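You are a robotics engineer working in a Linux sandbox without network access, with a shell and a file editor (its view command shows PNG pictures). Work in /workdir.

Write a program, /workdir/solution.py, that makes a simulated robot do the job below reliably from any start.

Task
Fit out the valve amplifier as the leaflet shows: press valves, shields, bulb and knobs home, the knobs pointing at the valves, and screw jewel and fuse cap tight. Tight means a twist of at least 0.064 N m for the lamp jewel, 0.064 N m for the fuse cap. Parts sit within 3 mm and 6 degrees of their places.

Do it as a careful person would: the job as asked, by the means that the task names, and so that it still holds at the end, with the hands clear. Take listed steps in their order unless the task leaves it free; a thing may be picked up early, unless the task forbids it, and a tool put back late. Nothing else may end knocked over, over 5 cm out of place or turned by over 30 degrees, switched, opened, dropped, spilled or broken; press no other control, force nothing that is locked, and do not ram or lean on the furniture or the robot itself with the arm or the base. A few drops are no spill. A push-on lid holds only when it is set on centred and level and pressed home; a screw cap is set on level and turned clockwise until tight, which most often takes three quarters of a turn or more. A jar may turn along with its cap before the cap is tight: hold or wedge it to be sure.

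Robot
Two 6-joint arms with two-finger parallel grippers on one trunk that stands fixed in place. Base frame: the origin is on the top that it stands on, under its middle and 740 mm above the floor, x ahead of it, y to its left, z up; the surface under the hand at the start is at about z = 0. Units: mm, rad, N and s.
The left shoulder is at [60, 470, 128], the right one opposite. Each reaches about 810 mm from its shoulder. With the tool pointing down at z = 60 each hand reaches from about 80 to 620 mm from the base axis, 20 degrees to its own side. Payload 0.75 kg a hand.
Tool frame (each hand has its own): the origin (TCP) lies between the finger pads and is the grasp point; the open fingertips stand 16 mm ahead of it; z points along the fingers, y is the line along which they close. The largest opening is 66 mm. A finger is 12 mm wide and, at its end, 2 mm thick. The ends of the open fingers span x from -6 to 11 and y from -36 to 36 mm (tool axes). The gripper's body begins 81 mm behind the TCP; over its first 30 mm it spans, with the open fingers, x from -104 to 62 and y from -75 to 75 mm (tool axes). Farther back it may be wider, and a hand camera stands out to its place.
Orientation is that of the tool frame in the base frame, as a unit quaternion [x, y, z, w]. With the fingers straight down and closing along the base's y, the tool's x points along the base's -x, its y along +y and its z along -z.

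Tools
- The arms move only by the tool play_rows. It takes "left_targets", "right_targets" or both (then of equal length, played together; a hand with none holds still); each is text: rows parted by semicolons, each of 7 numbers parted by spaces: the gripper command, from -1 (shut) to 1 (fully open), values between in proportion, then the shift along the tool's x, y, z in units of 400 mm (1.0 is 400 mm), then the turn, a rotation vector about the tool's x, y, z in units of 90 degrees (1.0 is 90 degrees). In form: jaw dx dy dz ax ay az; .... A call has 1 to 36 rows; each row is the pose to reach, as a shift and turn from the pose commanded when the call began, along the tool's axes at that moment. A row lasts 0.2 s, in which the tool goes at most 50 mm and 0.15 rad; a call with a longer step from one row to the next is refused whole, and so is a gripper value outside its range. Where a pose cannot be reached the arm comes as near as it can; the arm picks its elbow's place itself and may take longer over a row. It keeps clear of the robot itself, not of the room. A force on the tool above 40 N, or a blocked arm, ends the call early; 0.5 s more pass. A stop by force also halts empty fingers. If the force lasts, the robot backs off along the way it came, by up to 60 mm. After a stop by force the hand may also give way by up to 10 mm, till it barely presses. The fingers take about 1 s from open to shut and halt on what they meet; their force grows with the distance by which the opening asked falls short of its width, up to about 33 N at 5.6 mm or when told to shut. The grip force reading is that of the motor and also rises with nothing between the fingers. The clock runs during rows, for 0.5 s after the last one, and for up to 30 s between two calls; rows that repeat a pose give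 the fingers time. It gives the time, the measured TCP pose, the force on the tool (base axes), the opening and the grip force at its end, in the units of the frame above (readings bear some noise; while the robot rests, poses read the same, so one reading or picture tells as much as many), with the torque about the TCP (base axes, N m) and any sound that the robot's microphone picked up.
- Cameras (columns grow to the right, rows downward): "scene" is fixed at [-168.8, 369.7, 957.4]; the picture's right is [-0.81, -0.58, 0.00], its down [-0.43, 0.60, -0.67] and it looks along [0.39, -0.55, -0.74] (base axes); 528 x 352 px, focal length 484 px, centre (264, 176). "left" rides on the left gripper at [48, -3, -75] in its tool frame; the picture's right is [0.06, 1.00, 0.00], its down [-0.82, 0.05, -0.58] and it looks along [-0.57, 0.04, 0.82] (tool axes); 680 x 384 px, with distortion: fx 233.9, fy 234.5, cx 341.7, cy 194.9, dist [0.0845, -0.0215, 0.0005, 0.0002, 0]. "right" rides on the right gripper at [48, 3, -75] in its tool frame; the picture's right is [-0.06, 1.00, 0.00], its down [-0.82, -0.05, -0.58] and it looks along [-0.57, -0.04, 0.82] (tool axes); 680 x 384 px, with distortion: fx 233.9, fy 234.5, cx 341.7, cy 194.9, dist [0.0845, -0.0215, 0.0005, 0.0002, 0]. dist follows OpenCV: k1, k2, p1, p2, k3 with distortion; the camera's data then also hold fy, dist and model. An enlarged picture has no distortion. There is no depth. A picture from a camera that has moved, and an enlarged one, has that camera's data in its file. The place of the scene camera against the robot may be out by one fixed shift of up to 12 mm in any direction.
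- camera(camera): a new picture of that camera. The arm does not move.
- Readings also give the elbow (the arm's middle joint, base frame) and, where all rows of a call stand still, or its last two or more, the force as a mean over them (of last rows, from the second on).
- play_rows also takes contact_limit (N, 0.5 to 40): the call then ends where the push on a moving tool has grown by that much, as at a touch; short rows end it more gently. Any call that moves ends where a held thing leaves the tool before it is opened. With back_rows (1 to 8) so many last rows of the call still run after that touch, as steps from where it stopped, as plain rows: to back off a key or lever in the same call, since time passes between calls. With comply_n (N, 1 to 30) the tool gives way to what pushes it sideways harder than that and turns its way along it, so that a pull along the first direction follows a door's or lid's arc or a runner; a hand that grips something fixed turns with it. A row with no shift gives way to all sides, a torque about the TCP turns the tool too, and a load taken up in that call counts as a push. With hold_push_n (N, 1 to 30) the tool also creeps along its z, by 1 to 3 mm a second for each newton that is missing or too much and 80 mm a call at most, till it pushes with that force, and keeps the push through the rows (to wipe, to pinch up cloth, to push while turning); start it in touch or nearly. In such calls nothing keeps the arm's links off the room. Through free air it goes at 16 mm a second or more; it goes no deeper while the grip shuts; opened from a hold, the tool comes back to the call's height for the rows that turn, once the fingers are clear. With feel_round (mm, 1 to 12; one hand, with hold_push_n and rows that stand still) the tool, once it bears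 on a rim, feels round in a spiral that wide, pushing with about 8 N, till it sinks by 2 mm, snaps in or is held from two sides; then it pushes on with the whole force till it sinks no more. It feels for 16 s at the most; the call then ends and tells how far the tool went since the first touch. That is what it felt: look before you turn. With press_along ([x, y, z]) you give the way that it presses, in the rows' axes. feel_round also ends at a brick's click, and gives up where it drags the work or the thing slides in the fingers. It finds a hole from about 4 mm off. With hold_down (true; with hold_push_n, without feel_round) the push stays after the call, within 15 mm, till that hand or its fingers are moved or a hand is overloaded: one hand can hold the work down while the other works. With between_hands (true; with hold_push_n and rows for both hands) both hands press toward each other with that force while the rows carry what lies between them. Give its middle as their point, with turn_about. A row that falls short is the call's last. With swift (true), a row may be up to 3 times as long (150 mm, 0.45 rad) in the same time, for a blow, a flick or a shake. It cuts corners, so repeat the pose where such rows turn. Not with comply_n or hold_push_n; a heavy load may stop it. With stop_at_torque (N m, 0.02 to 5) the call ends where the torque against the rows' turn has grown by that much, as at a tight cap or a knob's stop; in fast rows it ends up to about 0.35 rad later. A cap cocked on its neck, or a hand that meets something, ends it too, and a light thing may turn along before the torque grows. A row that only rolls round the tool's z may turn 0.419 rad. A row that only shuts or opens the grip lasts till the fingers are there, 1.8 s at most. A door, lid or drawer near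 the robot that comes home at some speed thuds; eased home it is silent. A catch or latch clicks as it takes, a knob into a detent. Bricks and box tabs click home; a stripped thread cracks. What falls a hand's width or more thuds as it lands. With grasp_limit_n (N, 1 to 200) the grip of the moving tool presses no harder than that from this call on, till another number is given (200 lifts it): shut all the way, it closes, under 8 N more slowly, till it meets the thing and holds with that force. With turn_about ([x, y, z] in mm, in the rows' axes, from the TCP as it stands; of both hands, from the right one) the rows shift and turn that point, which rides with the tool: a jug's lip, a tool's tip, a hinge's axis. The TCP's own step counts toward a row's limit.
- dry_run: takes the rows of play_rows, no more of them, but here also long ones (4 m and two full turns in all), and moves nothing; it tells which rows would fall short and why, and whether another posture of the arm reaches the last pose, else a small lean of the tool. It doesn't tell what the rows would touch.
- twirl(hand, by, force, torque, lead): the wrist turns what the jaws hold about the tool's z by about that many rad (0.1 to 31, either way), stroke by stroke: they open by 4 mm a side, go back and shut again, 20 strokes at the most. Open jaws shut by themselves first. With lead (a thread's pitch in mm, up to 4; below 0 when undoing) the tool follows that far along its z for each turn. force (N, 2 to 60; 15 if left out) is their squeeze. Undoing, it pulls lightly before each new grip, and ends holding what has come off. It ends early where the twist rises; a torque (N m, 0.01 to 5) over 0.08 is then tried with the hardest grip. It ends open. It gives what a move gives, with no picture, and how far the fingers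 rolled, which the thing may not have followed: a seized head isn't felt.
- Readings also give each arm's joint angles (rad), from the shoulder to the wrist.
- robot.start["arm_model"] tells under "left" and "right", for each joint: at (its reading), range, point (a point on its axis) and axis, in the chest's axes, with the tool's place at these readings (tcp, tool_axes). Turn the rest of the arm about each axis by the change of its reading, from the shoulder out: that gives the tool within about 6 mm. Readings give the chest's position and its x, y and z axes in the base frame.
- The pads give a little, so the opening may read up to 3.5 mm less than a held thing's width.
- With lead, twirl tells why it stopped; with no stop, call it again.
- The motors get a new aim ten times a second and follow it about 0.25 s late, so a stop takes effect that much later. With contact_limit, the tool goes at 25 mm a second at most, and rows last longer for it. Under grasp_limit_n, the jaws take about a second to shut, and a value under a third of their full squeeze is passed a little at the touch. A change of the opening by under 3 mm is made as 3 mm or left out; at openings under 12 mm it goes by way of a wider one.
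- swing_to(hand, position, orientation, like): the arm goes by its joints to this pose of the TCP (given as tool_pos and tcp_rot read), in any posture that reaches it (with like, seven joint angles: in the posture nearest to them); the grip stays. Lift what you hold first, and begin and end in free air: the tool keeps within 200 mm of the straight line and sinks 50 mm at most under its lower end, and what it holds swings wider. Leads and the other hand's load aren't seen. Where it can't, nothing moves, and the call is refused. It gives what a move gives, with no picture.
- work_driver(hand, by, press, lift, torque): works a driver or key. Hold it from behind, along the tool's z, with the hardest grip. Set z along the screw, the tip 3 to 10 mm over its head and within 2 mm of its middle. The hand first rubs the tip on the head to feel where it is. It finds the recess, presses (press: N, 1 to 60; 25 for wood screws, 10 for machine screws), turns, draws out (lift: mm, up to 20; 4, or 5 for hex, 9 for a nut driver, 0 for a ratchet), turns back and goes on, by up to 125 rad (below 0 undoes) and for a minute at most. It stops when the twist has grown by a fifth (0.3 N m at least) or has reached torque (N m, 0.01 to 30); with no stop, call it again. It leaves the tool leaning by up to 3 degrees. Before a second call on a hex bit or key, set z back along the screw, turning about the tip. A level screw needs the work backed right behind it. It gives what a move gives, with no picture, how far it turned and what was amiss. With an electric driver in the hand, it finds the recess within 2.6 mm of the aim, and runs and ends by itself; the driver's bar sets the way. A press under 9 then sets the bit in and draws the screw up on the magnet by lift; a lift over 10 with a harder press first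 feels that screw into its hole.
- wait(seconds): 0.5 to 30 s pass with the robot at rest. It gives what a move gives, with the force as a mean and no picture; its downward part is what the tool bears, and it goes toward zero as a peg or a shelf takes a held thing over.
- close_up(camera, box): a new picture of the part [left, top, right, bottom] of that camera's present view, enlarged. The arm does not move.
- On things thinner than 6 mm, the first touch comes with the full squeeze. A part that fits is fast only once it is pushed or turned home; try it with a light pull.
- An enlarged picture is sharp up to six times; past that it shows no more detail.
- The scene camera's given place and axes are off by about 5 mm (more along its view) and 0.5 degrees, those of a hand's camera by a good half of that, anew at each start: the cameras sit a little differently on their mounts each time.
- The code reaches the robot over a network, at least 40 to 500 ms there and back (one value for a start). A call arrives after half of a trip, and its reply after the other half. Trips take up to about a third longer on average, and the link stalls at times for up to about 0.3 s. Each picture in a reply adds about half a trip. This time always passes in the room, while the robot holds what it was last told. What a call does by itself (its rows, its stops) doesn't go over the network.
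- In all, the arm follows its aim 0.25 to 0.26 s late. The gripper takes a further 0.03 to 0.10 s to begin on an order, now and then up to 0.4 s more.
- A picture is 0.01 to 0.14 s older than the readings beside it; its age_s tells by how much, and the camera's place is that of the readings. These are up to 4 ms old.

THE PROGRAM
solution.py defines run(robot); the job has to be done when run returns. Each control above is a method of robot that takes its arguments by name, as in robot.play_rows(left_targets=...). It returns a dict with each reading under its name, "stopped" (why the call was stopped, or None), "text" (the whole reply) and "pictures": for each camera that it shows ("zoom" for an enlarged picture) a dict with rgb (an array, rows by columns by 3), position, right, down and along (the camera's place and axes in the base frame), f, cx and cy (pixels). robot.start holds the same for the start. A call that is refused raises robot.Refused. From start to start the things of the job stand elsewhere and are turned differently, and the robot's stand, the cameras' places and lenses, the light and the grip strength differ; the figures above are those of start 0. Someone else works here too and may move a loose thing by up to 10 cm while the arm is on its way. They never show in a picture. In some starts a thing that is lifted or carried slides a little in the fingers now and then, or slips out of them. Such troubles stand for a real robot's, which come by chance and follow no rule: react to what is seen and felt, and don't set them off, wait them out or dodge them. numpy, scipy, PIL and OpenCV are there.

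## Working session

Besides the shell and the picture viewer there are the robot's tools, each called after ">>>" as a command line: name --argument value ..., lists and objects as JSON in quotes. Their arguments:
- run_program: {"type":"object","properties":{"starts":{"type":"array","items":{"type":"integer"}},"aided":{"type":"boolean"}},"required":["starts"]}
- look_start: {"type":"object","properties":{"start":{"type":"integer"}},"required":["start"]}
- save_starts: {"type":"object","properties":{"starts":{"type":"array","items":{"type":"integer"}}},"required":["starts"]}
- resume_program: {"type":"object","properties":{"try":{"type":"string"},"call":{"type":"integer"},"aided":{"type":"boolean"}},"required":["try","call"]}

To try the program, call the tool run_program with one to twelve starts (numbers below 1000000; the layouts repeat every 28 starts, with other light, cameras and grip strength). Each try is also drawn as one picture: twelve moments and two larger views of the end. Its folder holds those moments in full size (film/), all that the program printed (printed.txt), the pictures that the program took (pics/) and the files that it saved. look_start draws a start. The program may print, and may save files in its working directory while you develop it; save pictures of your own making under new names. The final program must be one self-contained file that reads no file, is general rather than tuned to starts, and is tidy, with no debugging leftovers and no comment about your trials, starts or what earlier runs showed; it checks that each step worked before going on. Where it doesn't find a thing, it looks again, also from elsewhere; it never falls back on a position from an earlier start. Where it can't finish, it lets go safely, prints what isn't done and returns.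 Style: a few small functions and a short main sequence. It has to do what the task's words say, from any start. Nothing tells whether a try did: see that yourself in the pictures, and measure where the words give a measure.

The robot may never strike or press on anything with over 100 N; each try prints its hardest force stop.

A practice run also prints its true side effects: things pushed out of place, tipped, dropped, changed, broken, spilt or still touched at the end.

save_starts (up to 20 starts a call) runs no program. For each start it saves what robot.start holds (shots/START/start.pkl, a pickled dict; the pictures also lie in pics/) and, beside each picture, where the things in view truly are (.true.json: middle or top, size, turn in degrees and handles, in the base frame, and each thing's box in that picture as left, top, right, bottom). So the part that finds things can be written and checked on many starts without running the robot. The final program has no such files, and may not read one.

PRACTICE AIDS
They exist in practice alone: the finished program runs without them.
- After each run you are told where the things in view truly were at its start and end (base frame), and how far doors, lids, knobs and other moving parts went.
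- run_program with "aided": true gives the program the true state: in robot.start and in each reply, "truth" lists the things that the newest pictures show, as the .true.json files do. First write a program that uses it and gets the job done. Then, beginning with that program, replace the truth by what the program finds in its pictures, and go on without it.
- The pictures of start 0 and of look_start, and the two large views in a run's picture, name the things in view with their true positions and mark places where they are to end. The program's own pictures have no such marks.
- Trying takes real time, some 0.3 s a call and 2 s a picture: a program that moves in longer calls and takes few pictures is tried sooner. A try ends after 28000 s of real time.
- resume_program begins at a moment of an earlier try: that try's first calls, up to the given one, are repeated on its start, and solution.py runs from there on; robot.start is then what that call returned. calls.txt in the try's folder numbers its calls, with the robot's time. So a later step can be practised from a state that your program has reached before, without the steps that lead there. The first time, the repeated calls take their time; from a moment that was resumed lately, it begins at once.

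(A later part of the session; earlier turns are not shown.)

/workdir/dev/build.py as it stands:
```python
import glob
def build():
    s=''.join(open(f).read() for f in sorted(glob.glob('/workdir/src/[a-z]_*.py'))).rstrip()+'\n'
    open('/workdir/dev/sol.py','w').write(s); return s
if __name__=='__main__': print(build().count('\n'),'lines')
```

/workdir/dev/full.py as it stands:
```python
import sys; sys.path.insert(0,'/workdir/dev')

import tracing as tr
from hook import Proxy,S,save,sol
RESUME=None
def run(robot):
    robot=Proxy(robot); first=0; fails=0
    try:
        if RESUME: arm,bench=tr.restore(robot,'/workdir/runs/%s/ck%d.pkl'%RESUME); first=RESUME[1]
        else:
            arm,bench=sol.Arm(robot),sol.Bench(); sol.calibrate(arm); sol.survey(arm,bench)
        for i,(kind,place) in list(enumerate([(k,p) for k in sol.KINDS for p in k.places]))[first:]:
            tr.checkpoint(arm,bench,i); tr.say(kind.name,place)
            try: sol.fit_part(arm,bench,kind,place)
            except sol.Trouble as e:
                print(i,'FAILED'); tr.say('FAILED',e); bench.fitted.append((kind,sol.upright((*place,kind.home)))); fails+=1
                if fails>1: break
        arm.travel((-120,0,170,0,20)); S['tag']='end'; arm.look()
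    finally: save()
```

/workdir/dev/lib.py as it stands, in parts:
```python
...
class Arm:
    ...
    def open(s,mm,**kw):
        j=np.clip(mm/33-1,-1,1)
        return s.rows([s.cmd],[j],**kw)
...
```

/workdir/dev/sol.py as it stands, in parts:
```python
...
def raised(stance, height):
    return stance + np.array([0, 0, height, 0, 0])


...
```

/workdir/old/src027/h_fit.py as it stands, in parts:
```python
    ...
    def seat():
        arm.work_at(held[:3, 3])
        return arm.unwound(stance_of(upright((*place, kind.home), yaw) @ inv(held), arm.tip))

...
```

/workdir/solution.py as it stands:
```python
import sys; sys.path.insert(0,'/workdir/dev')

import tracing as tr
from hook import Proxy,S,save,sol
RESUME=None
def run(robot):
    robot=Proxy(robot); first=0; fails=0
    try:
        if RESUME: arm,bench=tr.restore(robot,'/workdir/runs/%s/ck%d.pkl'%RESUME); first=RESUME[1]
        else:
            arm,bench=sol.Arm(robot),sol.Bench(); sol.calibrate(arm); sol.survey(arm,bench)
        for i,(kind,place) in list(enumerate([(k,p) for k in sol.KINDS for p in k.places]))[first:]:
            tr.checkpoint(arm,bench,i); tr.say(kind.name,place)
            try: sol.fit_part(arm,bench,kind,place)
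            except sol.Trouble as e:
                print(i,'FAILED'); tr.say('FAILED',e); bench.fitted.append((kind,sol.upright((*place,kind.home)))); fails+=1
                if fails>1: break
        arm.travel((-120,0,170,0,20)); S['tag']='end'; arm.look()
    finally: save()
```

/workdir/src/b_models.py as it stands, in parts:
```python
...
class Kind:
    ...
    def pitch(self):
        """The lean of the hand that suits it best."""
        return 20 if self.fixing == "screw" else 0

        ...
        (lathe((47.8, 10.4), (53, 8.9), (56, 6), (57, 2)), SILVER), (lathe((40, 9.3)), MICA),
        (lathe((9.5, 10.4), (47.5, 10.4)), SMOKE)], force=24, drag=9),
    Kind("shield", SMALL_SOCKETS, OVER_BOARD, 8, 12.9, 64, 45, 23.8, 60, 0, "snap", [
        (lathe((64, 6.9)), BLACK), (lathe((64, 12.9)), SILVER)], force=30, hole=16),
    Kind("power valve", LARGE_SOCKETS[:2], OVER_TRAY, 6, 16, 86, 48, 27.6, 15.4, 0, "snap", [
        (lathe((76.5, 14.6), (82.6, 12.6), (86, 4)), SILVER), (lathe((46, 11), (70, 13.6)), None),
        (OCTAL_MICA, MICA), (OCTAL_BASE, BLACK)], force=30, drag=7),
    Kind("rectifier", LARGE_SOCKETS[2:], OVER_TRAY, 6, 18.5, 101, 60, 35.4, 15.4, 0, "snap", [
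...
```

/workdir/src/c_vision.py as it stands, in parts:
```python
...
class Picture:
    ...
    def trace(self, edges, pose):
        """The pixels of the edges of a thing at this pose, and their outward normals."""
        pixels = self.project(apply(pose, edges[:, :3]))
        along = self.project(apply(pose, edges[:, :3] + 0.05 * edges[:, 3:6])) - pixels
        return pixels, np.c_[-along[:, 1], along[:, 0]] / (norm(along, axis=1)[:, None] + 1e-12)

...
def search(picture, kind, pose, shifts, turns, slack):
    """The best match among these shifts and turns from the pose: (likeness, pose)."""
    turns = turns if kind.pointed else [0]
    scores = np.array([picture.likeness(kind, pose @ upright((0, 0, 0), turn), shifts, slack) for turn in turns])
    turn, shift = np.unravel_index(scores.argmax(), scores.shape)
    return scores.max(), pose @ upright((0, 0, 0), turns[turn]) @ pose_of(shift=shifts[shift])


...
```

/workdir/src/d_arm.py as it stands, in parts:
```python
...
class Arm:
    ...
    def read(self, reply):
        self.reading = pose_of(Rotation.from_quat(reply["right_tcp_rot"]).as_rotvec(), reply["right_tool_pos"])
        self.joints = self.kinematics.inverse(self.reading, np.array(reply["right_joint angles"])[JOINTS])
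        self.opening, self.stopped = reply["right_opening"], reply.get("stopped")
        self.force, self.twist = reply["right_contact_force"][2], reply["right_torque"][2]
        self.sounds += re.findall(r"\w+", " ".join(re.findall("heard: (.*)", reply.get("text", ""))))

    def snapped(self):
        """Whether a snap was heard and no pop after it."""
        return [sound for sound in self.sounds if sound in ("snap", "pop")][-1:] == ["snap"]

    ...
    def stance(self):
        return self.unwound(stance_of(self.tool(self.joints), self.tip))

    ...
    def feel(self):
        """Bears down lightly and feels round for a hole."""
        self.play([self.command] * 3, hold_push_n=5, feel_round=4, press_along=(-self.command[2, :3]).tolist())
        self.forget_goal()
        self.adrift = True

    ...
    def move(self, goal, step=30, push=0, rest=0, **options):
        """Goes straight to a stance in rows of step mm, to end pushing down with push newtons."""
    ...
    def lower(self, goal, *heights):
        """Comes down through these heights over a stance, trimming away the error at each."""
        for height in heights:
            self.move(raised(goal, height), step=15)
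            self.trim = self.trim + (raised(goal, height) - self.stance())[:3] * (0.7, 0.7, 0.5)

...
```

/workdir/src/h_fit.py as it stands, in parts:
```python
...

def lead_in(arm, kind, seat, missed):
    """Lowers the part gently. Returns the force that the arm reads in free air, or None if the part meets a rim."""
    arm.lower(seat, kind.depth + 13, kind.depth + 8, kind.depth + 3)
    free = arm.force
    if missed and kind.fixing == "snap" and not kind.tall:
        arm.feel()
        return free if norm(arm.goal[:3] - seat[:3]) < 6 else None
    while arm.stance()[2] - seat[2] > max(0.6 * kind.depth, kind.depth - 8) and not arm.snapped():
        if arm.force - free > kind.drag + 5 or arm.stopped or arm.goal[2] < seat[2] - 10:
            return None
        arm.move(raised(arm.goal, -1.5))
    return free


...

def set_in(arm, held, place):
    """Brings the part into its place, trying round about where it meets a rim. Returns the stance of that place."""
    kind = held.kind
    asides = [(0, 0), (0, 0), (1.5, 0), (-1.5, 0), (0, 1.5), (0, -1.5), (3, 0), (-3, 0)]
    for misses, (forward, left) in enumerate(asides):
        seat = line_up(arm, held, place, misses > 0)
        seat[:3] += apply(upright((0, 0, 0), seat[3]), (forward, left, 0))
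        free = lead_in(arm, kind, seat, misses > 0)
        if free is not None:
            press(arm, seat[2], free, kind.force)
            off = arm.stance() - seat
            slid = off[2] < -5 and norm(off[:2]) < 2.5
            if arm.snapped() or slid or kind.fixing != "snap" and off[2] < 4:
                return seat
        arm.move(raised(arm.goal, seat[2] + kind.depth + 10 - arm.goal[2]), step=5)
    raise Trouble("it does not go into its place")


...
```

```bash
cd /workdir && cat > dev/t_lead.py <<'E'
import sys,re,glob,numpy as np
idx=[int(x) for x in sys.argv[1].split(',')]
for d in sorted(sum([glob.glob('/workdir/runs/'+a+'*') for a in sys.argv[2:]],[])):
    T=open(d+'/trace.txt').read()
    for blk in re.split(r'^== ',T,flags=re.M)[1:]:
        i=int(blk.split()[0])
        if i not in idx: continue
        for att in blk.split('  seat ')[1:]:
            m=re.search(r'TRUE (\S+),(\S+),(\S+)/(\d+)',att.split('\n')[0]); pitch=att.split(']')[0].split()[-1]
            L=re.findall(r'(lead|press) z (\S+) yaw \S+ err (\S+) (\S+) (\S+) .*? F \[\s*(\S+)\s+(\S+)\s+(\S+)\]',att.split('MISS')[0].split('letgo')[0])
            if len(L)<4: continue
            free=float(L[2][-1]); s=''; last='lead'
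            for l in L[3:]:
                f=float(l[-1])-free
                if l[0]!=last: s+=' |'; last=l[0]
                if f>3: s+=f' {l[1]}:{f:.0f}'
            print(d.split('start')[1],i,'p',pitch[:2],m.group(0)[5:] if m else '',s[:110],'MISS' if 'MISS' in att else 'snap' if 'snap' in att else '')
E
python dev/t_lead.py 2 032 034
```

```text
31 2 p 20 -0.2,0.5,0.4/0  7.1:4 7.0:7 6.6:11 6.6:11 6.3:12 6.0:12 4.5:11 | 0.9:25 snap
32 2 p 0. 0.6,-0.1,0.3/1  9.0:6 6.9:7 6.4:11 5.3:9 | 0.9:17 snap
33 2 p 10 -0.0,0.2,-0.4/2  8.1:4 6.9:4 6.5:6 6.4:8 6.3:12 6.1:13 4.5:13 | 0.5:24 snap
36 2 p 20 -1.5,-0.4,0.3/1  7.0:6 6.8:7 6.7:8 6.5:12 6.3:13 4.5:13 | 0.9:20 snap
39 2 p 10 -1.5,0.7,0.2/1  6.9:4 6.6:7 6.0:10 4.6:10 | 0.5:18 snap
40 2 p 10 -0.4,-0.5,0.2/1  7.6:8 7.0:10 6.6:12 6.4:14 5.1:12 | 1.7:21 snap
41 2 p 10 1.0,0.0,-0.8/1  9.3:6 8.1:5 7.6:7 7.0:12 6.6:12 6.4:14 MISS
41 2 p 10 1.2,0.3,-1.1/0  8.2:4 7.9:7 7.5:9 7.0:12 6.2:11 5.1:15 | 1.6:26 snap
57 2 p -1 0.9,-0.2,-0.9/1  9.5:9 9.3:5 7.6:7 7.2:10 6.5:11 6.3:11 5.0:12 | 1.1:21 snap
60 2 p 0. 1.8,-0.2,1.2/1  6.6:4 6.1:9 5.9:10 | 0.3:13 snap
63 2 p 10 -0.3,0.5,-0.1/1  9.4:6 7.2:5 7.1:6 6.9:10 6.7:12 5.5:11 | 1.0:18 snap
66 2 p 10 -0.7,0.0,-0.6/1  7.3:4 6.5:10 5.9:8 5.5:9 | 1.1:19 snap
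72 2 p 0. -1.1,-0.3,-0.0/1  7.3:6 6.6:10 6.5:10 5.2:10 | 1.0:20 snap
1008 2 p 10 1.1,-0.5,-0.1/0  8.4:5 7.8:7 7.5:8 6.9:8 6.0:11 4.8:11 | 1.3:19 snap
1037 2 p -1 1.4,-0.3,0.3/1  7.0:4 6.5:7 6.5:8 6.3:11 6.1:11 5.1:9 | 0.7:18 snap
1066 2 p 0. -0.3,-0.0,-0.8/1  7.4:4 7.0:7 6.6:10 5.8:9 | 1.2:18 snap
1097 2 p 10 -0.2,0.4,-0.7/1  7.0:5 6.6:8 6.2:12 5.4:10 | 0.5:16 snap
1126 2 p 10 0.1,0.1,-0.3/1  7.2:4 6.6:8 6.3:10 6.5:12 5.2:11 | 1.2:19 snap
1157 2 p 0. 0.1,-0.2,0.1/0  9.2:4 7.9:4 7.6:6 7.4:11 6.7:10 5.5:10 | 1.1:17 snap
1191 2 p 20 -0.4,0.3,-0.4/1  7.5:4 7.3:8 6.8:11 6.7:13 5.7:10 | 1.0:16 snap
42 2 p 10 -1.2,0.5,-0.3/1  7.4:5 7.1:7 6.4:11 6.2:12 5.4:11 | 0.8:23 snap
43 2 p 20 -0.2,-0.5,-0.1/1  9.0:4 7.5:5 7.0:10 6.6:10 6.4:10 6.2:11 5.0:9 | 0.9:20 snap
45 2 p 19 0.5,-0.8,-0.1/0  7.4:5 6.9:9 6.6:12 6.5:14 MISS
45 2 p 19 -0.1,-0.8,-0.6/0  7.6:4 7.2:13 7.3:12 7.3:16 MISS
45 2 p 19 0.1,-1.0,-1.1/0  9.5:10 9.5:10 9.5:12 9.3:13 9.2:14 9.1:15 MISS
45 2 p 24 0.0,0.2,-0.7/5  7.7:4 7.3:7 6.7:13 6.6:12 5.5:12 | 1.3:20 snap
46 2 p 20 1.1,-0.0,-0.0/0  8.3:6 7.3:11 7.2:13 7.3:14 7.2:15 MISS
46 2 p 22 1.0,0.3,-0.5/2  8.6:4 8.0:5 7.7:11 7.4:13 7.3:15 MISS
46 2 p 22 0.6,-0.2,-0.1/0  9.7:7 9.4:11 9.2:12 8.8:14 8.9:13 8.9:14 8.1:15 MISS
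46 2 p 26 1.2,-0.0,-0.3/5  8.4:8 8.2:4 7.9:8 7.7:10 7.5:15 MISS
46 2 p 25 0.3,-0.5,-0.5/0  8.1:5 7.6:11 7.2:12 7.2:14 MISS
46 2 p 28 0.7,-0.4,-0.3/3  8.8:6 8.7:7 8.6:10 7.3:11 7.0:14 6.8:15 MISS
46 2 p 29 0.6,-0.0,-0.3/3  8.6:5 8.4:9 8.4:13 8.4:12 8.3:14 8.4:12 8.3:16 MISS
46 2 p 38 -0.3,-0.3,-0.2/9  7.6:5 7.3:9 7.0:13 7.0:15 MISS
46 2 p 19 0.8,0.1,0.1/1  9.1:6 8.8:8 8.4:10 8.2:12 7.7:14 MISS
46 2 p 18 0.5,0.6,-0.8/1  8.4:4 8.1:8 8.0:8 7.2:14 7.0:16 MISS
46 2 p 19 0.6,0.3,0.2/1  9.6:13 9.5:8 9.5:12 9.4:11 9.3:14 MISS
46 2 p 20 0.2,-0.1,-0.5/2  7.5:5 7.1:8 5.7:9 | 1.5:16 snap
47 2 p 20 1.6,0.2,0.2/1  7.9:9 7.8:11 7.8:13 7.7:12 7.7:14 7.7:14 7.7:14 7.7:17 MISS
47 2 p 30 1.0,0.8,-0.5/10  7.5:9 7.1:10 7.0:10 6.7:12 6.7:14 6.4:15 MISS
47 2 p 36 0.8,-0.1,0.4/7  9.2:6 9.0:8 8.9:9 8.8:12 8.9:13 8.9:14 8.8:15 MISS
47 2 p 42 0.3,0.9,0.5/6  7.0:8 6.9:12 6.7:14 6.6:13 6.6:16 MISS
47 2 p 43 0.4,0.6,0.2/1  7.9:4 7.8:6 7.7:7 7.6:8 7.5:10 7.2:11 7.1:12 7.1:13 6.9:14 6.7:14 6.3:14 6.1:14 5.7:14 | 1.4:24 
47 2 p 48 0.4,0.3,0.3/0  9.3:4 9.6:7 9.5:9 9.4:9 9.1:13 9.1:15 MISS
47 2 p 50 -0.9,0.7,0.9/2  8.6:5 8.6:5 8.7:7 8.8:9 8.8:10 8.7:11 8.7:14 8.7:16 MISS
47 2 p 50 -0.7,0.4,1.3/2  9.1:5 9.0:7 8.0:7 7.5:6 7.0:9 6.0:10 5.9:11 | 2.2:17 snap
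```

```bash
cd /workdir && python dev/t_lead.py 0,1,3,4,5,6,7,8,9,10,11,12,13,14,15,16,17 032 034 | grep -E "MISS| $" | grep -v -E "^[0-9]+ 1[012] " | cut -c1-150; echo; python dev/t_lead.py 13,17 034 | cut -c1-120 | head -24; echo;  python dev/t_lead.py 7,8 034 | cut -c1-150 | head -24
```

```text
39 6 p -0 1.6,1.2,2.1/2  | 8.3:11 8.3:21 8.0:31 
40 13 p -0   10.9:4 10.7:8 10.8:12 MISS
60 15 p -0 -0.2,-0.5,-0.1/0  10.7:7 10.8:12 MISS
72 14 p -0 0.2,0.9,-0.5/0  11.6:8 11.6:10 11.5:11 MISS
72 15 p 0. 0.5,0.9,0.2/0  11.0:6 11.0:9 10.9:11 MISS
72 16 p 0.   11.3:10 11.2:13 MISS
72 17 p 10 -0.2,0.7,-0.0/0  11.8:4 11.1:4 11.0:9 11.0:12 MISS
1008 16 p -0 0.4,0.4,-0.1/0  11.3:10 MISS
1037 13 p -0 0.8,0.3,0.2/0  11.0:4 10.9:7 10.8:12 MISS
1037 16 p 0.   11.3:8 11.2:11 MISS
1066 13 p 0. -0.1,0.4,0.2/0  10.7:6 10.7:9 10.5:13 MISS
1097 17 p -0 0.5,-0.4,0.7/0  10.4:10 MISS
1126 13 p -0 -0.0,-0.0,1.0/4  10.3:7 10.3:9 10.2:12 MISS
1126 14 p -0 0.1,0.0,-0.4/0  10.8:9 10.7:11 MISS
1126 15 p 0. 0.2,0.7,0.5/4  11.1:8 11.0:11 MISS
1126 17 p 20 -0.0,-0.0,-0.5/0  11.5:6 11.4:7 10.4:9 10.0:11 MISS
1157 13 p -0 1.1,0.8,-2.1/1  12.6:5 12.6:7 12.5:9 12.2:12 MISS
1157 14 p -0 0.9,0.4,-0.3/1  11.3:5 11.3:7 11.2:12 MISS
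1157 16 p 0.   12.8:8 12.7:11 MISS
1157 17 p 10 -0.0,0.7,-1.3/1  11.9:8 11.7:12 MISS
1191 13 p 0. -1.5,-0.2,0.9/0  11.4:6 11.4:7 11.3:11 MISS
43 5 p 0. -0.4,0.4,-1.5/1  53.0:5 MISS
43 15 p 0. -0.4,-0.1,1.5/0  9.7:6 9.5:12 MISS
46 15 p 0. 0.5,-0.0,-1.0/0  11.2:9 11.1:10 11.1:13 MISS
46 16 p -0   11.4:8 11.4:11 MISS

1008 13 p -0 -0.6,0.1,0.1/0  11.0:4 | 2.9:5 1.9:14 snap
1008 17 p 29 -0.1,-0.3,-0.4/0  | 3.5:9 2.2:16 snap
1037 13 p -0 0.8,0.3,0.2/0  11.0:4 10.9:7 10.8:12 MISS
1037 13 p -0 0.7,0.8,-0.3/0  | 3.2:5 3.0:10 2.8:17 1.8:20 snap
1037 17 p 10 -0.0,0.4,0.3/0  | 3.2:5 1.8:15 snap
1066 13 p 0. -0.1,0.4,0.2/0  10.7:6 10.7:9 10.5:13 MISS
1066 13 p 0. -0.1,0.0,-0.0/1  | 2.8:5 1.9:15 snap
1066 17 p 20 -0.4,-0.0,0.3/0  | 2.8:14 1.8:25 snap
1097 13 p 0. -0.0,-0.1,-0.1/0  | 2.7:9 1.5:22 snap
1097 17 p -0 0.5,-0.4,0.7/0  10.4:10 MISS
1097 17 p -0 1.9,-0.2,0.3/0  | 2.2:6 1.9:13 1.2:17 snap
1126 13 p -0 -0.0,-0.0,1.0/4  10.3:7 10.3:9 10.2:12 MISS
1126 13 p -0 -0.5,0.4,0.6/4  | 2.2:18 -0.9:27 snap
1126 17 p 20 -0.0,-0.0,-0.5/0  11.5:6 11.4:7 10.4:9 10.0:11 MISS
1126 17 p 20 0.0,-0.5,-1.0/7  | 2.4:8 1.3:13 snap
1157 13 p -0 1.1,0.8,-2.1/1  12.6:5 12.6:7 12.5:9 12.2:12 MISS
1157 13 p -0 1.8,0.4,-2.0/1  | 4.7:6 3.4:10 snap
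1157 17 p 10 -0.0,0.7,-1.3/1  11.9:8 11.7:12 MISS
1157 17 p 10 0.4,0.0,-1.4/1  | 3.9:8 2.4:17 snap
1191 13 p 0. -1.5,-0.2,0.9/0  11.4:6 11.4:7 11.3:11 MISS
1191 13 p 0. -1.4,0.5,0.8/0  | 1.8:4 1.6:5 1.5:9 1.5:9 1.5:9 1.5:7 1.5:7 1.5:10 1.5:11 1.4:11 1.4:9 1.4:10 1.4:11 1.4:12
1191 17 p 20 -2.1,-0.3,0.6/1  | 1.8:10 0.6:19 snap
42 13 p -0 -0.0,0.6,-1.4/0  | 3.6:4 2.5:15 snap
42 17 p 29 -3.9,1.4,-0.6/0  12.6:4 12.6:6 11.7:5 10.8:5 | 3.1:7 2.2:13 snap

1008 7 p 10 0.9,-0.3,-0.1/0  10.1:4 9.9:6 9.2:7 | 5.1:12 4.1:18 0.1:23 snap
1008 8 p 20 1.9,0.1,0.3/1  10.8:5 10.3:6 9.6:6 9.2:8 | 5.2:13 3.8:19 -0.3:25 snap
1037 7 p 10 -0.7,-0.2,-0.6/1  11.2:4 10.5:5 9.9:6 9.2:8 | 4.8:13 0.6:12 snap
1037 8 p 30 -1.1,0.2,0.3/1  10.5:4 9.9:5 9.2:6 | 5.2:10 4.0:15 3.3:20 -0.1:24 snap
1066 7 p 10 -0.0,0.1,-0.3/1  10.5:5 10.0:7 8.7:4 | 5.8:11 4.4:18 0.5:22 snap
1066 8 p 20 0.1,-0.4,-0.8/0  10.9:4 10.3:7 9.9:7 7.0:5 | 5.6:11 4.8:15 0.7:15 snap
1097 7 p 10 -0.4,0.2,0.1/1  10.2:4 9.1:6 | 5.3:9 2.1:12 -0.4:19 snap
1097 8 p 29 -1.4,-0.1,-0.1/1  10.2:4 9.8:5 9.1:7 | 5.1:12 3.7:17 -0.1:19 snap
1126 7 p 20 -0.5,-0.1,-2.3/1  12.1:4 11.4:6 | 7.8:9 6.3:16 1.8:18 snap
1126 8 p 30 -0.1,-0.1,-0.5/0  11.1:5 10.9:5 9.8:6 9.5:6 9.5:8 6.7:7 | 5.3:14 4.5:18 0.6:21 snap
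1157 7 p 10 0.9,-0.6,-1.8/1  11.6:4 10.7:7 8.1:6 | 6.5:12 5.6:17 1.4:20 snap
1157 8 p 20 -0.4,-0.4,-1.2/0  10.4:5 10.1:7 9.9:7 7.6:4 | 5.7:10 4.8:13 4.2:19 0.4:23 snap
1191 7 p 10 -1.0,0.4,-0.4/1  9.5:6 8.5:7 | 4.4:12 3.2:19 -0.7:24 snap
1191 8 p 30 -0.7,0.8,-0.3/1  10.6:4 10.1:5 9.7:6 9.2:7 | 4.6:11 4.3:16 -0.0:20 snap
42 7 p 10 -1.2,-0.2,-1.3/1  10.8:4 10.5:4 7.7:4 | 6.0:10 4.6:17 0.6:20 snap
42 8 p 30 -0.9,-0.7,-0.7/0  10.6:5 10.4:5 9.9:5 9.3:6 6.7:5 | 5.4:9 5.1:12 4.5:16 3.6:19 0.3:23 snap
43 7 p 10 -1.3,0.4,0.7/1  9.5:4 9.3:5 7.9:8 | 4.0:12 2.3:21 -1.4:27 snap
43 8 p 30 -0.2,-0.2,0.3/1  9.8:4 9.4:4 8.6:7 | 4.6:11 3.5:16 -0.8:19 snap
45 7 p 19 0.4,-0.8,-0.6/0  10.5:4 10.0:5 9.1:8 | 5.6:10 4.0:17 0.3:15 snap
45 8 p 40 0.3,-0.4,-0.4/1  10.2:4 10.0:6 9.7:6 9.2:8 | 5.4:10 4.7:12 4.6:15 4.0:18 0.1:19 snap
46 7 p 19 1.3,0.5,-1.5/0  11.7:4 11.4:5 10.6:7 8.4:4 | 6.3:10 5.3:17 1.7:23 snap
46 8 p 29 0.8,0.2,-0.7/0  11.4:4 11.1:4 10.6:5 10.0:7 9.7:7 7.2:6 | 5.7:12 5.2:16 4.8:18 0.5:22 snap
47 7 p 19 1.3,0.8,-3.9/2  14.4:4 14.0:4 12.7:7 10.0:6 9.7:8 9.2:9 | 7.4:18 4.0:23 snap
47 8 p 29 1.0,0.7,-0.0/1  10.2:4 9.7:6 | 6.1:7 4.9:14 4.1:19 0.4:24 snap
```

```bash
cd /workdir && for f in 032_start33 034_start47 034_start1097 034_start1157; do echo $f; grep -B9 -A1 "does not get down" runs/$f/trace.txt | grep -v "^  pic" | cut -c1-130; done; grep -h "grip 0 err" runs/03[24]_*/trace.txt | sed 's/.*\[//; s/\].*//' | python -c "
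import sys,numpy as np
a=np.array([list(map(float,l.split())) for l in sys.stdin]); print(len(a),np.percentile(a,[0,1,5,25,50,75,95,99,100],axis=0).round(1))"
```

```text
032_start33
    347 take z 130.6 yaw 60 err -5.9 -10.1 6.6 0.2 1.0 push 0 F [-6 -8 -3] T 0.00 o 48.5
    348 take z 88.4 yaw 60 err 5.0 7.0 10.9 0.3 1.5 push 0 F [-2 -2  2] T 0.00 o 48.5
    349 take z 73.3 yaw 60 err 1.2 0.7 7.8 0.2 1.5 push 0 F [ 6 11  2] T 0.01 o 48.5
    351 take z 63.5 yaw 60 err -0.1 -1.0 3.0 0.1 1.2 push 0 F [ 7 11  1] T -0.03 o 48.5
    352 take z 37.4 yaw 60 err 1.1 0.5 5.9 0.0 1.6 push 0 F [6 9 1] T 0.02 o 48.5
    353 take z 2.8 yaw 60 err -0.2 -1.7 -11.8 0.0 0.5 push 0 F [-3 -5  0] T 0.01 o 48.5
TROUBLE rectifier: the hand does not get down to it
    354 letgo z 73.4 yaw 60 err 0.5 0.3 -2.1 0.1 0.7 push 0 F [ -6 -10  -3] T 0.01 o 48.5
034_start47
    495 take z 122.3 yaw 60 err -1.1 -1.3 -1.7 0.3 -0.2 push 0 F [-5 -8 -3] T -0.05 o 48.6
    496 take z 81.1 yaw 60 err -2.0 -3.5 3.7 -0.1 0.2 push 0 F [ 6 10  1] T -0.02 o 48.6
    497 take z 77.4 yaw 60 err 0.0 0.0 12.0 0.4 1.1 push 0 F [-1 -1  1] T -0.01 o 48.6
    499 take z 68.7 yaw 60 err 0.3 0.4 8.3 0.3 1.0 push 0 F [3 5 2] T 0.02 o 48.6
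    500 take z 16.5 yaw 60 err -0.6 -0.4 -14.9 0.2 -0.6 push 0 F [0 0 2] T -0.01 o 48.6
    501 take z 6.8 yaw 60 err -0.0 0.2 -7.7 0.2 -0.6 push 0 F [0 1 2] T 0.03 o 48.6
TROUBLE rectifier: the hand does not get down to it
    502 letgo z 82.2 yaw 60 err 2.5 0.2 6.7 -0.1 0.6 push 0 F [ 0  0 -2] T 0.02 o 48.6
034_start1097
    345 take z 132.0 yaw 60 err -6.8 -13.4 8.0 0.3 0.8 push 0 F [-6 -8 -3] T 0.01 o 48.5
    346 take z 86.1 yaw 60 err 3.5 3.4 8.6 0.2 0.2 push 0 F [-4 -8 -2] T -0.02 o 48.5
    347 take z 76.8 yaw 60 err 1.4 -0.0 11.3 0.1 1.2 push 0 F [ 7 11  2] T 0.01 o 48.5
    349 take z 64.0 yaw 60 err 1.0 -0.8 3.5 0.1 1.0 push 0 F [ 7 11  1] T 0.02 o 48.5
    350 take z 35.3 yaw 60 err 1.2 0.2 3.8 -0.1 1.3 push 0 F [6 9 1] T -0.02 o 48.5
    351 take z 8.5 yaw 60 err -0.4 1.1 -6.1 0.2 0.7 push 0 F [1 2 1] T -0.03 o 48.5
TROUBLE rectifier: the hand does not get down to it
    352 letgo z 71.4 yaw 60 err -1.2 -0.0 -4.2 -0.1 0.4 push 0 F [ -6 -10  -2] T 0.01 o 48.5
034_start1157
    379 take z 126.7 yaw 70 err 3.1 2.5 2.7 0.4 0.4 push 0 F [3 0 2] T 0.00 o 22.1
    380 take z 9.9 yaw 70 err 3.7 2.8 4.4 0.2 0.6 push 0 F [0 0 2] T 0.08 o 22.1
    381 take z -4.4 yaw 70 err 1.9 1.7 2.1 0.1 0.6 push 0 F [0 0 2] T 0.02 o 22.1
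    383 take z -10.9 yaw 70 err 0.4 0.9 0.6 0.3 0.6 push 0 F [0 0 2] T 0.03 o 22.1
    384 take z -15.2 yaw 70 err 0.5 0.9 2.7 0.0 0.6 push 0 F [0 0 1] T 0.05 o 22.1
    385 right hand out of reach, approached as far as the arm can: row 1 (row 1: the arm would meet the robot's body; short by 7.0
    385 take z -15.4 yaw 70 err 0.4 0.9 8.1 0.0 0.6 push 0 F [-1  0  2] T 0.06 o 22.1
TROUBLE bulb: the hand does not get down to it
    386 letgo z 7.4 yaw 70 err 0.9 -0.1 3.9 0.4 0.8 push 0 F [ 0  0 -2] T 0.00 o 22.1
433 [[-1.5 -2.1 -9.5]
 [-1.1 -1.6 -5.9]
 [-0.8 -1.1 -4.2]
 [-0.4 -0.5 -1.4]
 [ 0.  -0.1 -0.8]
 [ 0.4  0.3 -0.4]
 [ 1.   0.8  0.3]
 [ 1.6  1.1  1.3]
 [ 2.   1.5  2.3]]
```

```bash
cd /workdir && sed -n '/^== 12 /,/^== 13 /p' runs/034_start1008/trace.txt | grep -v "^  pic" | sed -n '/led in/,$p' | cut -c1-190
```

```text
  led in
    558 press z 23.3 yaw 30 err -0.8 0.1 -0.7 -0.1 0.2 push 0 F [0 0 2] T 0.01 o 17.5
    559 press z 21.9 yaw 30 err -0.5 0.0 -0.6 -0.2 0.0 push 0 F [1 1 2] T 0.05 o 17.5
    560 press z 20.3 yaw 30 err -0.8 -0.3 -0.7 -0.1 0.1 push 0 F [0 1 2] T 0.05 o 17.5
    561 press z 20.1 yaw 30 err -0.7 -0.3 0.6 -0.1 0.1 push 0 F [-7 -4 12] T 0.01 o 17.5
  sweep [ 66. -49.]
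    562 screw z 20.2 yaw -49 err -1.1 0.3 0.0 0.3 -0.1 push 2 F [-6 -4  5] T 0.08 o 17.5
    564 screw z 19.5 yaw 66 err 0.4 0.5 -0.6 0.1 0.4 push 0 F [-4  0 -2] T -0.02 o 24.7
    566 screw z 19.9 yaw -49 err -0.1 -0.6 0.0 -0.0 -0.2 push 2 F [-7 -5  3] T 0.11 o 17.8
    568 screw z 20.2 yaw 66 err 0.5 0.5 0.4 0.2 0.2 push 0 F [-3 -1 -2] T -0.01 o 24.7
    570 screw z 19.6 yaw -49 err -0.3 -0.6 0.0 0.3 0.0 push 2 F [-4 -5  4] T 0.04 o 18.0
    572 screw z 19.7 yaw 66 err 1.1 0.1 0.2 0.1 0.3 push 0 F [-4  0 -2] T -0.05 o 25.0
    574 screw z 19.5 yaw -49 err -0.1 -1.0 0.2 0.1 -0.0 push 2 F [-6 -5  6] T 0.07 o 18.0
    576 screw z 19.5 yaw 66 err 1.0 0.4 0.2 0.3 0.1 push 0 F [-3 -1 -2] T -0.03 o 25.0
    578 screw z 19.3 yaw -49 err -0.0 -0.8 0.3 0.1 0.0 push 2 F [-4 -4  5] T 0.03 o 17.5
    580 screw z 19.1 yaw 66 err 1.0 0.6 0.2 0.1 0.3 push 0 F [-4  0 -1] T -0.06 o 24.7
    582 screw z 18.5 yaw -49 err -0.0 -0.7 -0.2 0.0 0.0 push 2 F [-5 -4  4] T 0.04 o 17.5
    584 screw z 18.9 yaw 66 err 1.2 0.5 0.3 0.0 0.1 push 0 F [-5 -1 -1] T -0.06 o 24.7
    586 screw z 18.5 yaw -49 err 0.1 -1.1 0.1 0.0 0.0 push 2 F [-4 -4  3] T 0.09 o 17.8
    588 screw z 18.3 yaw 66 err 0.9 0.6 -0.1 0.3 0.1 push 0 F [-2  0 -2] T -0.01 o 24.7
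    590 screw z 18.0 yaw -49 err 0.3 -1.0 -0.1 -0.3 0.2 push 2 F [-4 -5  4] T 0.08 o 18.0
    592 screw z 17.7 yaw 66 err 1.3 0.6 -0.3 0.1 0.0 push 0 F [-3 -1 -2] T -0.01 o 25.0
    594 screw z 17.6 yaw -49 err 0.1 -0.9 -0.2 0.2 0.1 push 2 F [-6 -5  6] T 0.07 o 17.8
    596 screw z 17.6 yaw 66 err 1.0 0.4 -0.1 0.2 0.1 push 0 F [-4 -1 -1] T -0.03 o 24.7
    STOP 598 stopped in row 14 (right hand): the torque grew by the amount asked; the commanded pose is now the measured one
    598 screw z 17.9 yaw -10 err 1.0 -0.5 0.3 39.1 0.2 push 2 F [-1  0  5] T -0.04 o 17.5
    600 letgo z 57.8 yaw -9 err 0.9 2.5 2.9 0.7 0.6 push 0 F [ 1  0 -3] T 0.04 o 26.6
    601 letgo z 128.1 yaw -9 err 0.2 1.6 4.1 0.6 0.6 push 0 F [ 0 -1 -3] T 0.05 o 26.6
    603 letgo z 124.4 yaw 66 err -0.0 -0.4 0.4 -0.1 0.1 push 0 F [-4  0 -2] T -0.02 o 26.6
    604 letgo z 53.2 yaw 66 err -0.4 -1.0 0.5 0.2 -0.1 push 0 F [0 0 3] T 0.03 o 26.6
    605 letgo z 37.8 yaw 66 err 0.4 -1.0 0.2 0.1 -0.1 push 0 F [0 1 3] T 0.05 o 26.6
    606 letgo z 27.9 yaw 66 err 0.1 -0.3 0.3 0.0 -0.0 push 0 F [1 0 2] T 0.06 o 26.6
    607 letgo z 18.0 yaw 66 err -0.2 0.1 0.3 0.1 -0.0 push 0 F [ 1 -1  3] T 0.02 o 26.6
    STOP 609 stopped in row 3 (right hand): the torque grew by the amount asked; the commanded pose is now the measured one
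    609 letgo z 16.9 yaw 62 err 0.1 0.8 -0.7 111.2 -0.0 push 2 F [ 1  3 -3] T -0.13 o 17.5
    611 letgo z 57.7 yaw 63 err 2.9 1.7 3.7 0.4 0.2 push 0 F [ 1  0 -4] T -0.04 o 26.6
== 13 call 611 t 907
```

```bash
cd /workdir && python - <<'E'
import re,glob,numpy as np
for i in (10,12):
  rows=[]
  for d in sorted(glob.glob('runs/03[24]_*')):
    blk=[b for b in re.split(r'^== ',open(d+'/trace.txt').read(),flags=re.M)[1:] if b.startswith(f'{i} ')][0]
    L=blk.split('\n'); tot=0; out=[]
    sw=list(map(float,re.findall(r'sweep \[(.*)\]',blk)[-1].split())); prev=None
    for k,l in enumerate(L):
        m=re.search(r'z (\S+) yaw (\S+) err.*push (\d+) F.*T (\S+)',l)
        if not m: continue
        if m.group(3)=='2' and prev is not None:
            turn=prev-float(m.group(2)); tot+=turn
            if 'STOP' in L[k-1]: out.append((round(tot),round(turn),m.group(4),re.findall(r'[\d.]+ N m',L[k-1])))
        prev=float(m.group(2))
    print(d[-9:],i,sw,out)
E
```

```text
2_start31 10 [62.0, -68.0] [(1065, 61, '-0.16', []), (1068, 3, '-0.16', [])]
2_start32 10 [63.0, -67.0] [(1089, 83, '-0.11', []), (1099, 10, '-0.09', [])]
2_start33 10 [63.0, -67.0] [(1074, 72, '-0.12', []), (1076, 2, '-0.13', [])]
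2_start36 10 [63.0, -67.0] [(1076, 71, '-0.15', []), (1081, 5, '-0.12', [])]
2_start39 10 [62.0, -68.0] [(1071, 69, '-0.14', []), (1073, 2, '-0.08', [])]
2_start40 10 [62.0, -68.0] [(1070, 62, '-0.11', []), (1080, 10, '-0.14', [])]
2_start41 10 [62.0, -68.0] [(1050, 41, '-0.14', []), (1052, 2, '-0.15', [])]
2_start57 10 [63.0, -67.0] [(1072, 65, '-0.18', []), (1080, 8, '-0.15', [])]
2_start60 10 [63.0, -67.0] [(1089, 83, '-0.18', []), (1099, 10, '-0.09', [])]
2_start63 10 [63.0, -67.0] [(1041, 32, '-0.12', []), (1052, 11, '-0.08', [])]
2_start66 10 [62.0, -68.0] [(1073, 68, '-0.16', []), (1077, 4, '-0.15', [])]
2_start72 10 [63.0, -67.0] [(1066, 59, '-0.08', []), (1085, 19, '-0.11', [])]
start1008 10 [63.0, -67.0] [(1079, 72, '-0.16', []), (1094, 15, '-0.14', [])]
start1037 10 [63.0, -67.0] [(1055, 49, '0.00', []), (1062, 7, '-0.14', [])]
start1066 10 [62.0, -68.0] [(1053, 49, '-0.15', []), (1064, 11, '-0.12', [])]
start1097 10 [63.0, -67.0] [(1077, 70, '-0.14', []), (1080, 3, '-0.13', [])]
start1126 10 [63.0, -67.0] [(1085, 84, '-0.13', []), (1098, 13, '-0.11', [])]
start1157 10 [63.0, -67.0] [(1071, 64, '-0.13', []), (1075, 4, '-0.12', [])]
start1191 10 [63.0, -67.0] [(1070, 62, '-0.15', []), (1082, 12, '-0.15', [])]
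4_start42 10 [63.0, -67.0] [(1069, 60, '-0.14', []), (1073, 4, '-0.14', [])]
4_start43 10 [63.0, -67.0] [(1092, 85, '-0.14', []), (1102, 10, '-0.13', [])]
4_start45 10 [63.0, -67.0] [(1054, 47, '-0.12', []), (1056, 2, '-0.10', [])]
4_start46 10 [63.0, -67.0] [(1077, 70, '-0.12', []), (1080, 3, '-0.10', [])]
4_start47 10 [62.0, -68.0] [(1075, 69, '-0.14', []), (1079, 4, '-0.12', [])]
2_start31 12 [65.0, -50.0] [(1071, 73, '-0.15', []), (1075, 4, '-0.14', [])]
2_start32 12 [66.0, -49.0] [(1081, 82, '-0.08', []), (1084, 3, '-0.10', [])]
2_start33 12 [66.0, -49.0] [(1083, 87, '-0.11', []), (1085, 2, '-0.15', [])]
2_start36 12 [66.0, -49.0] [(1054, 55, '0.00', []), (1057, 3, '-0.14', [])]
2_start39 12 [65.0, -50.0] [(1081, 91, '-0.14', []), (1085, 4, '-0.18', [])]
2_start40 12 [65.0, -50.0] [(1062, 63, '-0.15', []), (1068, 6, '-0.14', [])]
2_start41 12 [65.0, -50.0] [(1045, 55, '-0.10', []), (1052, 7, '-0.13', [])]
2_start57 12 [86.0, -69.0] [(1066, 41, '-0.13', []), (1068, 2, '-0.22', [])]
2_start60 12 [66.0, -49.0] [(1077, 78, '-0.11', []), (1081, 4, '-0.03', [])]
2_start63 12 [86.0, -69.0] [(1048, 21, '-0.09', []), (1070, 22, '-0.18', [])]
2_start66 12 [65.0, -50.0] [(1067, 74, '-0.13', []), (1069, 2, '-0.12', [])]
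2_start72 12 [66.0, -49.0] [(1073, 72, '-0.14', []), (1092, 19, '-0.11', [])]
start1008 12 [66.0, -49.0] [(1075, 76, '-0.04', []), (1079, 4, '-0.13', [])]
start1037 12 [66.0, -49.0] [(1045, 45, '-0.14', []), (1049, 4, '-0.10', [])]
start1066 12 [65.0, -50.0] [(1075, 75, '-0.17', []), (1080, 5, '-0.14', [])]
start1097 12 [66.0, -49.0] [(1084, 85, '-0.14', []), (1090, 6, '-0.12', [])]
start1126 12 [66.0, -49.0] [(1082, 83, '-0.09', []), (1090, 8, '-0.12', [])]
start1157 12 [66.0, -49.0] [(1068, 68, '-0.15', []), (1072, 4, '-0.09', [])]
start1191 12 [66.0, -49.0] [(1063, 65, '-0.12', []), (1066, 3, '-0.09', [])]
4_start42 12 [66.0, -49.0] [(1070, 72, '-0.14', []), (1076, 6, '-0.13', [])]
4_start43 12 [66.0, -49.0] [(1078, 79, '-0.12', []), (1080, 2, '-0.16', [])]
4_start45 12 [66.0, -49.0] [(1066, 67, '-0.13', []), (1081, 15, '-0.11', [])]
4_start46 12 [66.0, -49.0] [(1061, 59, '-0.11', []), (1069, 8, '-0.17', [])]
4_start47 12 [66.0, -49.0] [(1054, 58, '-0.14', []), (1068, 14, '-0.13', [])]
```

```bash
cd /workdir && python - <<'E'
import re
p='src/h_fit.py'; s=open(p).read()
old=s[s.index('def lead_in('):s.index('def set_in(')]
new='''def bear_down(arm, load, most):
    """Pushes a little harder than the load, and straight down."""
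    lead = min(arm.stance()[2] - 2 - arm.goal[2], 0)
    arm.move(raised(arm.goal, lead), step=2, push=min(max(load + 3, arm.push + 1.5), most))


def lead_in(arm, kind, seat, missed):
    """Lowers the part gently. Returns the force that the arm reads in free air, or None if the part meets a rim."""
    arm.lower(seat, kind.depth + 13, kind.depth + 8, kind.depth + 3)
    free = arm.force
    if missed and kind.fixing == "snap" and not kind.tall:
        arm.feel()
        return free if norm(arm.goal[:3] - seat[:3]) < 6 else None
    for _ in range(30):
        load, sunk = arm.force - free, seat[2] + kind.depth - arm.stance()[2]
        most = 5 + kind.drag * (1 if sunk > 1 else 0.45)
        if arm.snapped() or sunk > min(0.4 * kind.depth, 8):
            return free
        if load > most or arm.stopped:
            return None
        if load > 3 and kind.tall:
            bear_down(arm, load, most + 3)
        else:
            arm.move(raised(arm.goal, -1.5))
    return None


def press(arm, level, free, most):
    """Goes on down to this level, pushing harder as it resists, until there is a snap or most newtons."""
    for _ in range(30):
        load = arm.force - free
        if arm.snapped() or load > most - 2 or arm.stance()[2] < level - 7:
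            return
        if load > 3 and most > 10:
            bear_down(arm, load, most)
        else:
            arm.move(raised(arm.goal, -10 if arm.goal[2] > level + 22 else -3 if most > 10 else -1.5), step=3)
        if arm.stopped:
            return


'''
s=s.replace(old,new); open(p,'w').write(s)
p='src/b_models.py'; s=open(p).read()
s=s.replace('force=24, drag=9)','force=24, drag=13)').replace('force=30, hole=16)','force=30, drag=3, hole=16)').replace('force=30, drag=7)','force=30, drag=10)')
open(p,'w').write(s)
E
python dev/build.py; grep -n "drag" src/*.py | cut -c1-170; grep "^== [0-3] " runs/034_start4[567]/trace.txt
```

```text
1096 lines
src/b_models.py:80:    drag: float = 0   # newtons that it may take to lead it in
src/b_models.py:114:        (lathe((9.5, 10.4), (47.5, 10.4)), SMOKE)], force=24, drag=13),
src/b_models.py:116:        (lathe((64, 6.9)), BLACK), (lathe((64, 12.9)), SILVER)], force=30, drag=3, hole=16),
src/b_models.py:119:        (OCTAL_MICA, MICA), (OCTAL_BASE, BLACK)], force=30, drag=10),
src/b_models.py:122:        (OCTAL_MICA, MICA), (OCTAL_BASE, BROWN)], force=30, drag=10),
src/b_models.py:134:        (lathe((0, 10), (4.2, 10)), CREAM)], force=26, drag=5, pointed=True),
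src/h_fit.py:53:        most = 5 + kind.drag * (1 if sunk > 1 else 0.45)
runs/034_start45/trace.txt:== 0 call 29 t 96
runs/034_start45/trace.txt:== 1 call 62 t 154
runs/034_start45/trace.txt:== 2 call 95 t 205
runs/034_start45/trace.txt:== 3 call 181 t 323
runs/034_start46/trace.txt:== 0 call 29 t 91
runs/034_start46/trace.txt:== 1 call 63 t 140
runs/034_start46/trace.txt:== 2 call 98 t 185
runs/034_start46/trace.txt:== 3 call 364 t 536
runs/034_start47/trace.txt:== 0 call 29 t 87
runs/034_start47/trace.txt:== 1 call 64 t 138
runs/034_start47/trace.txt:== 2 call 97 t 181
runs/034_start47/trace.txt:== 3 call 276 t 377
```

```bash
cd /workdir && sed -e 's/^RESUME=None/RESUME=None; LAST=18/' -e 's/\]))\[first:\]:/]))[first:LAST]:/' -i dev/full.py && sed 's/LAST=18/LAST=9/' dev/full.py > solution.py && grep -n LAST solution.py
```

```text
5:RESUME=None; LAST=9
12:        for i,(kind,place) in list(enumerate([(k,p) for k in sol.KINDS for p in k.places]))[first:LAST]:
```

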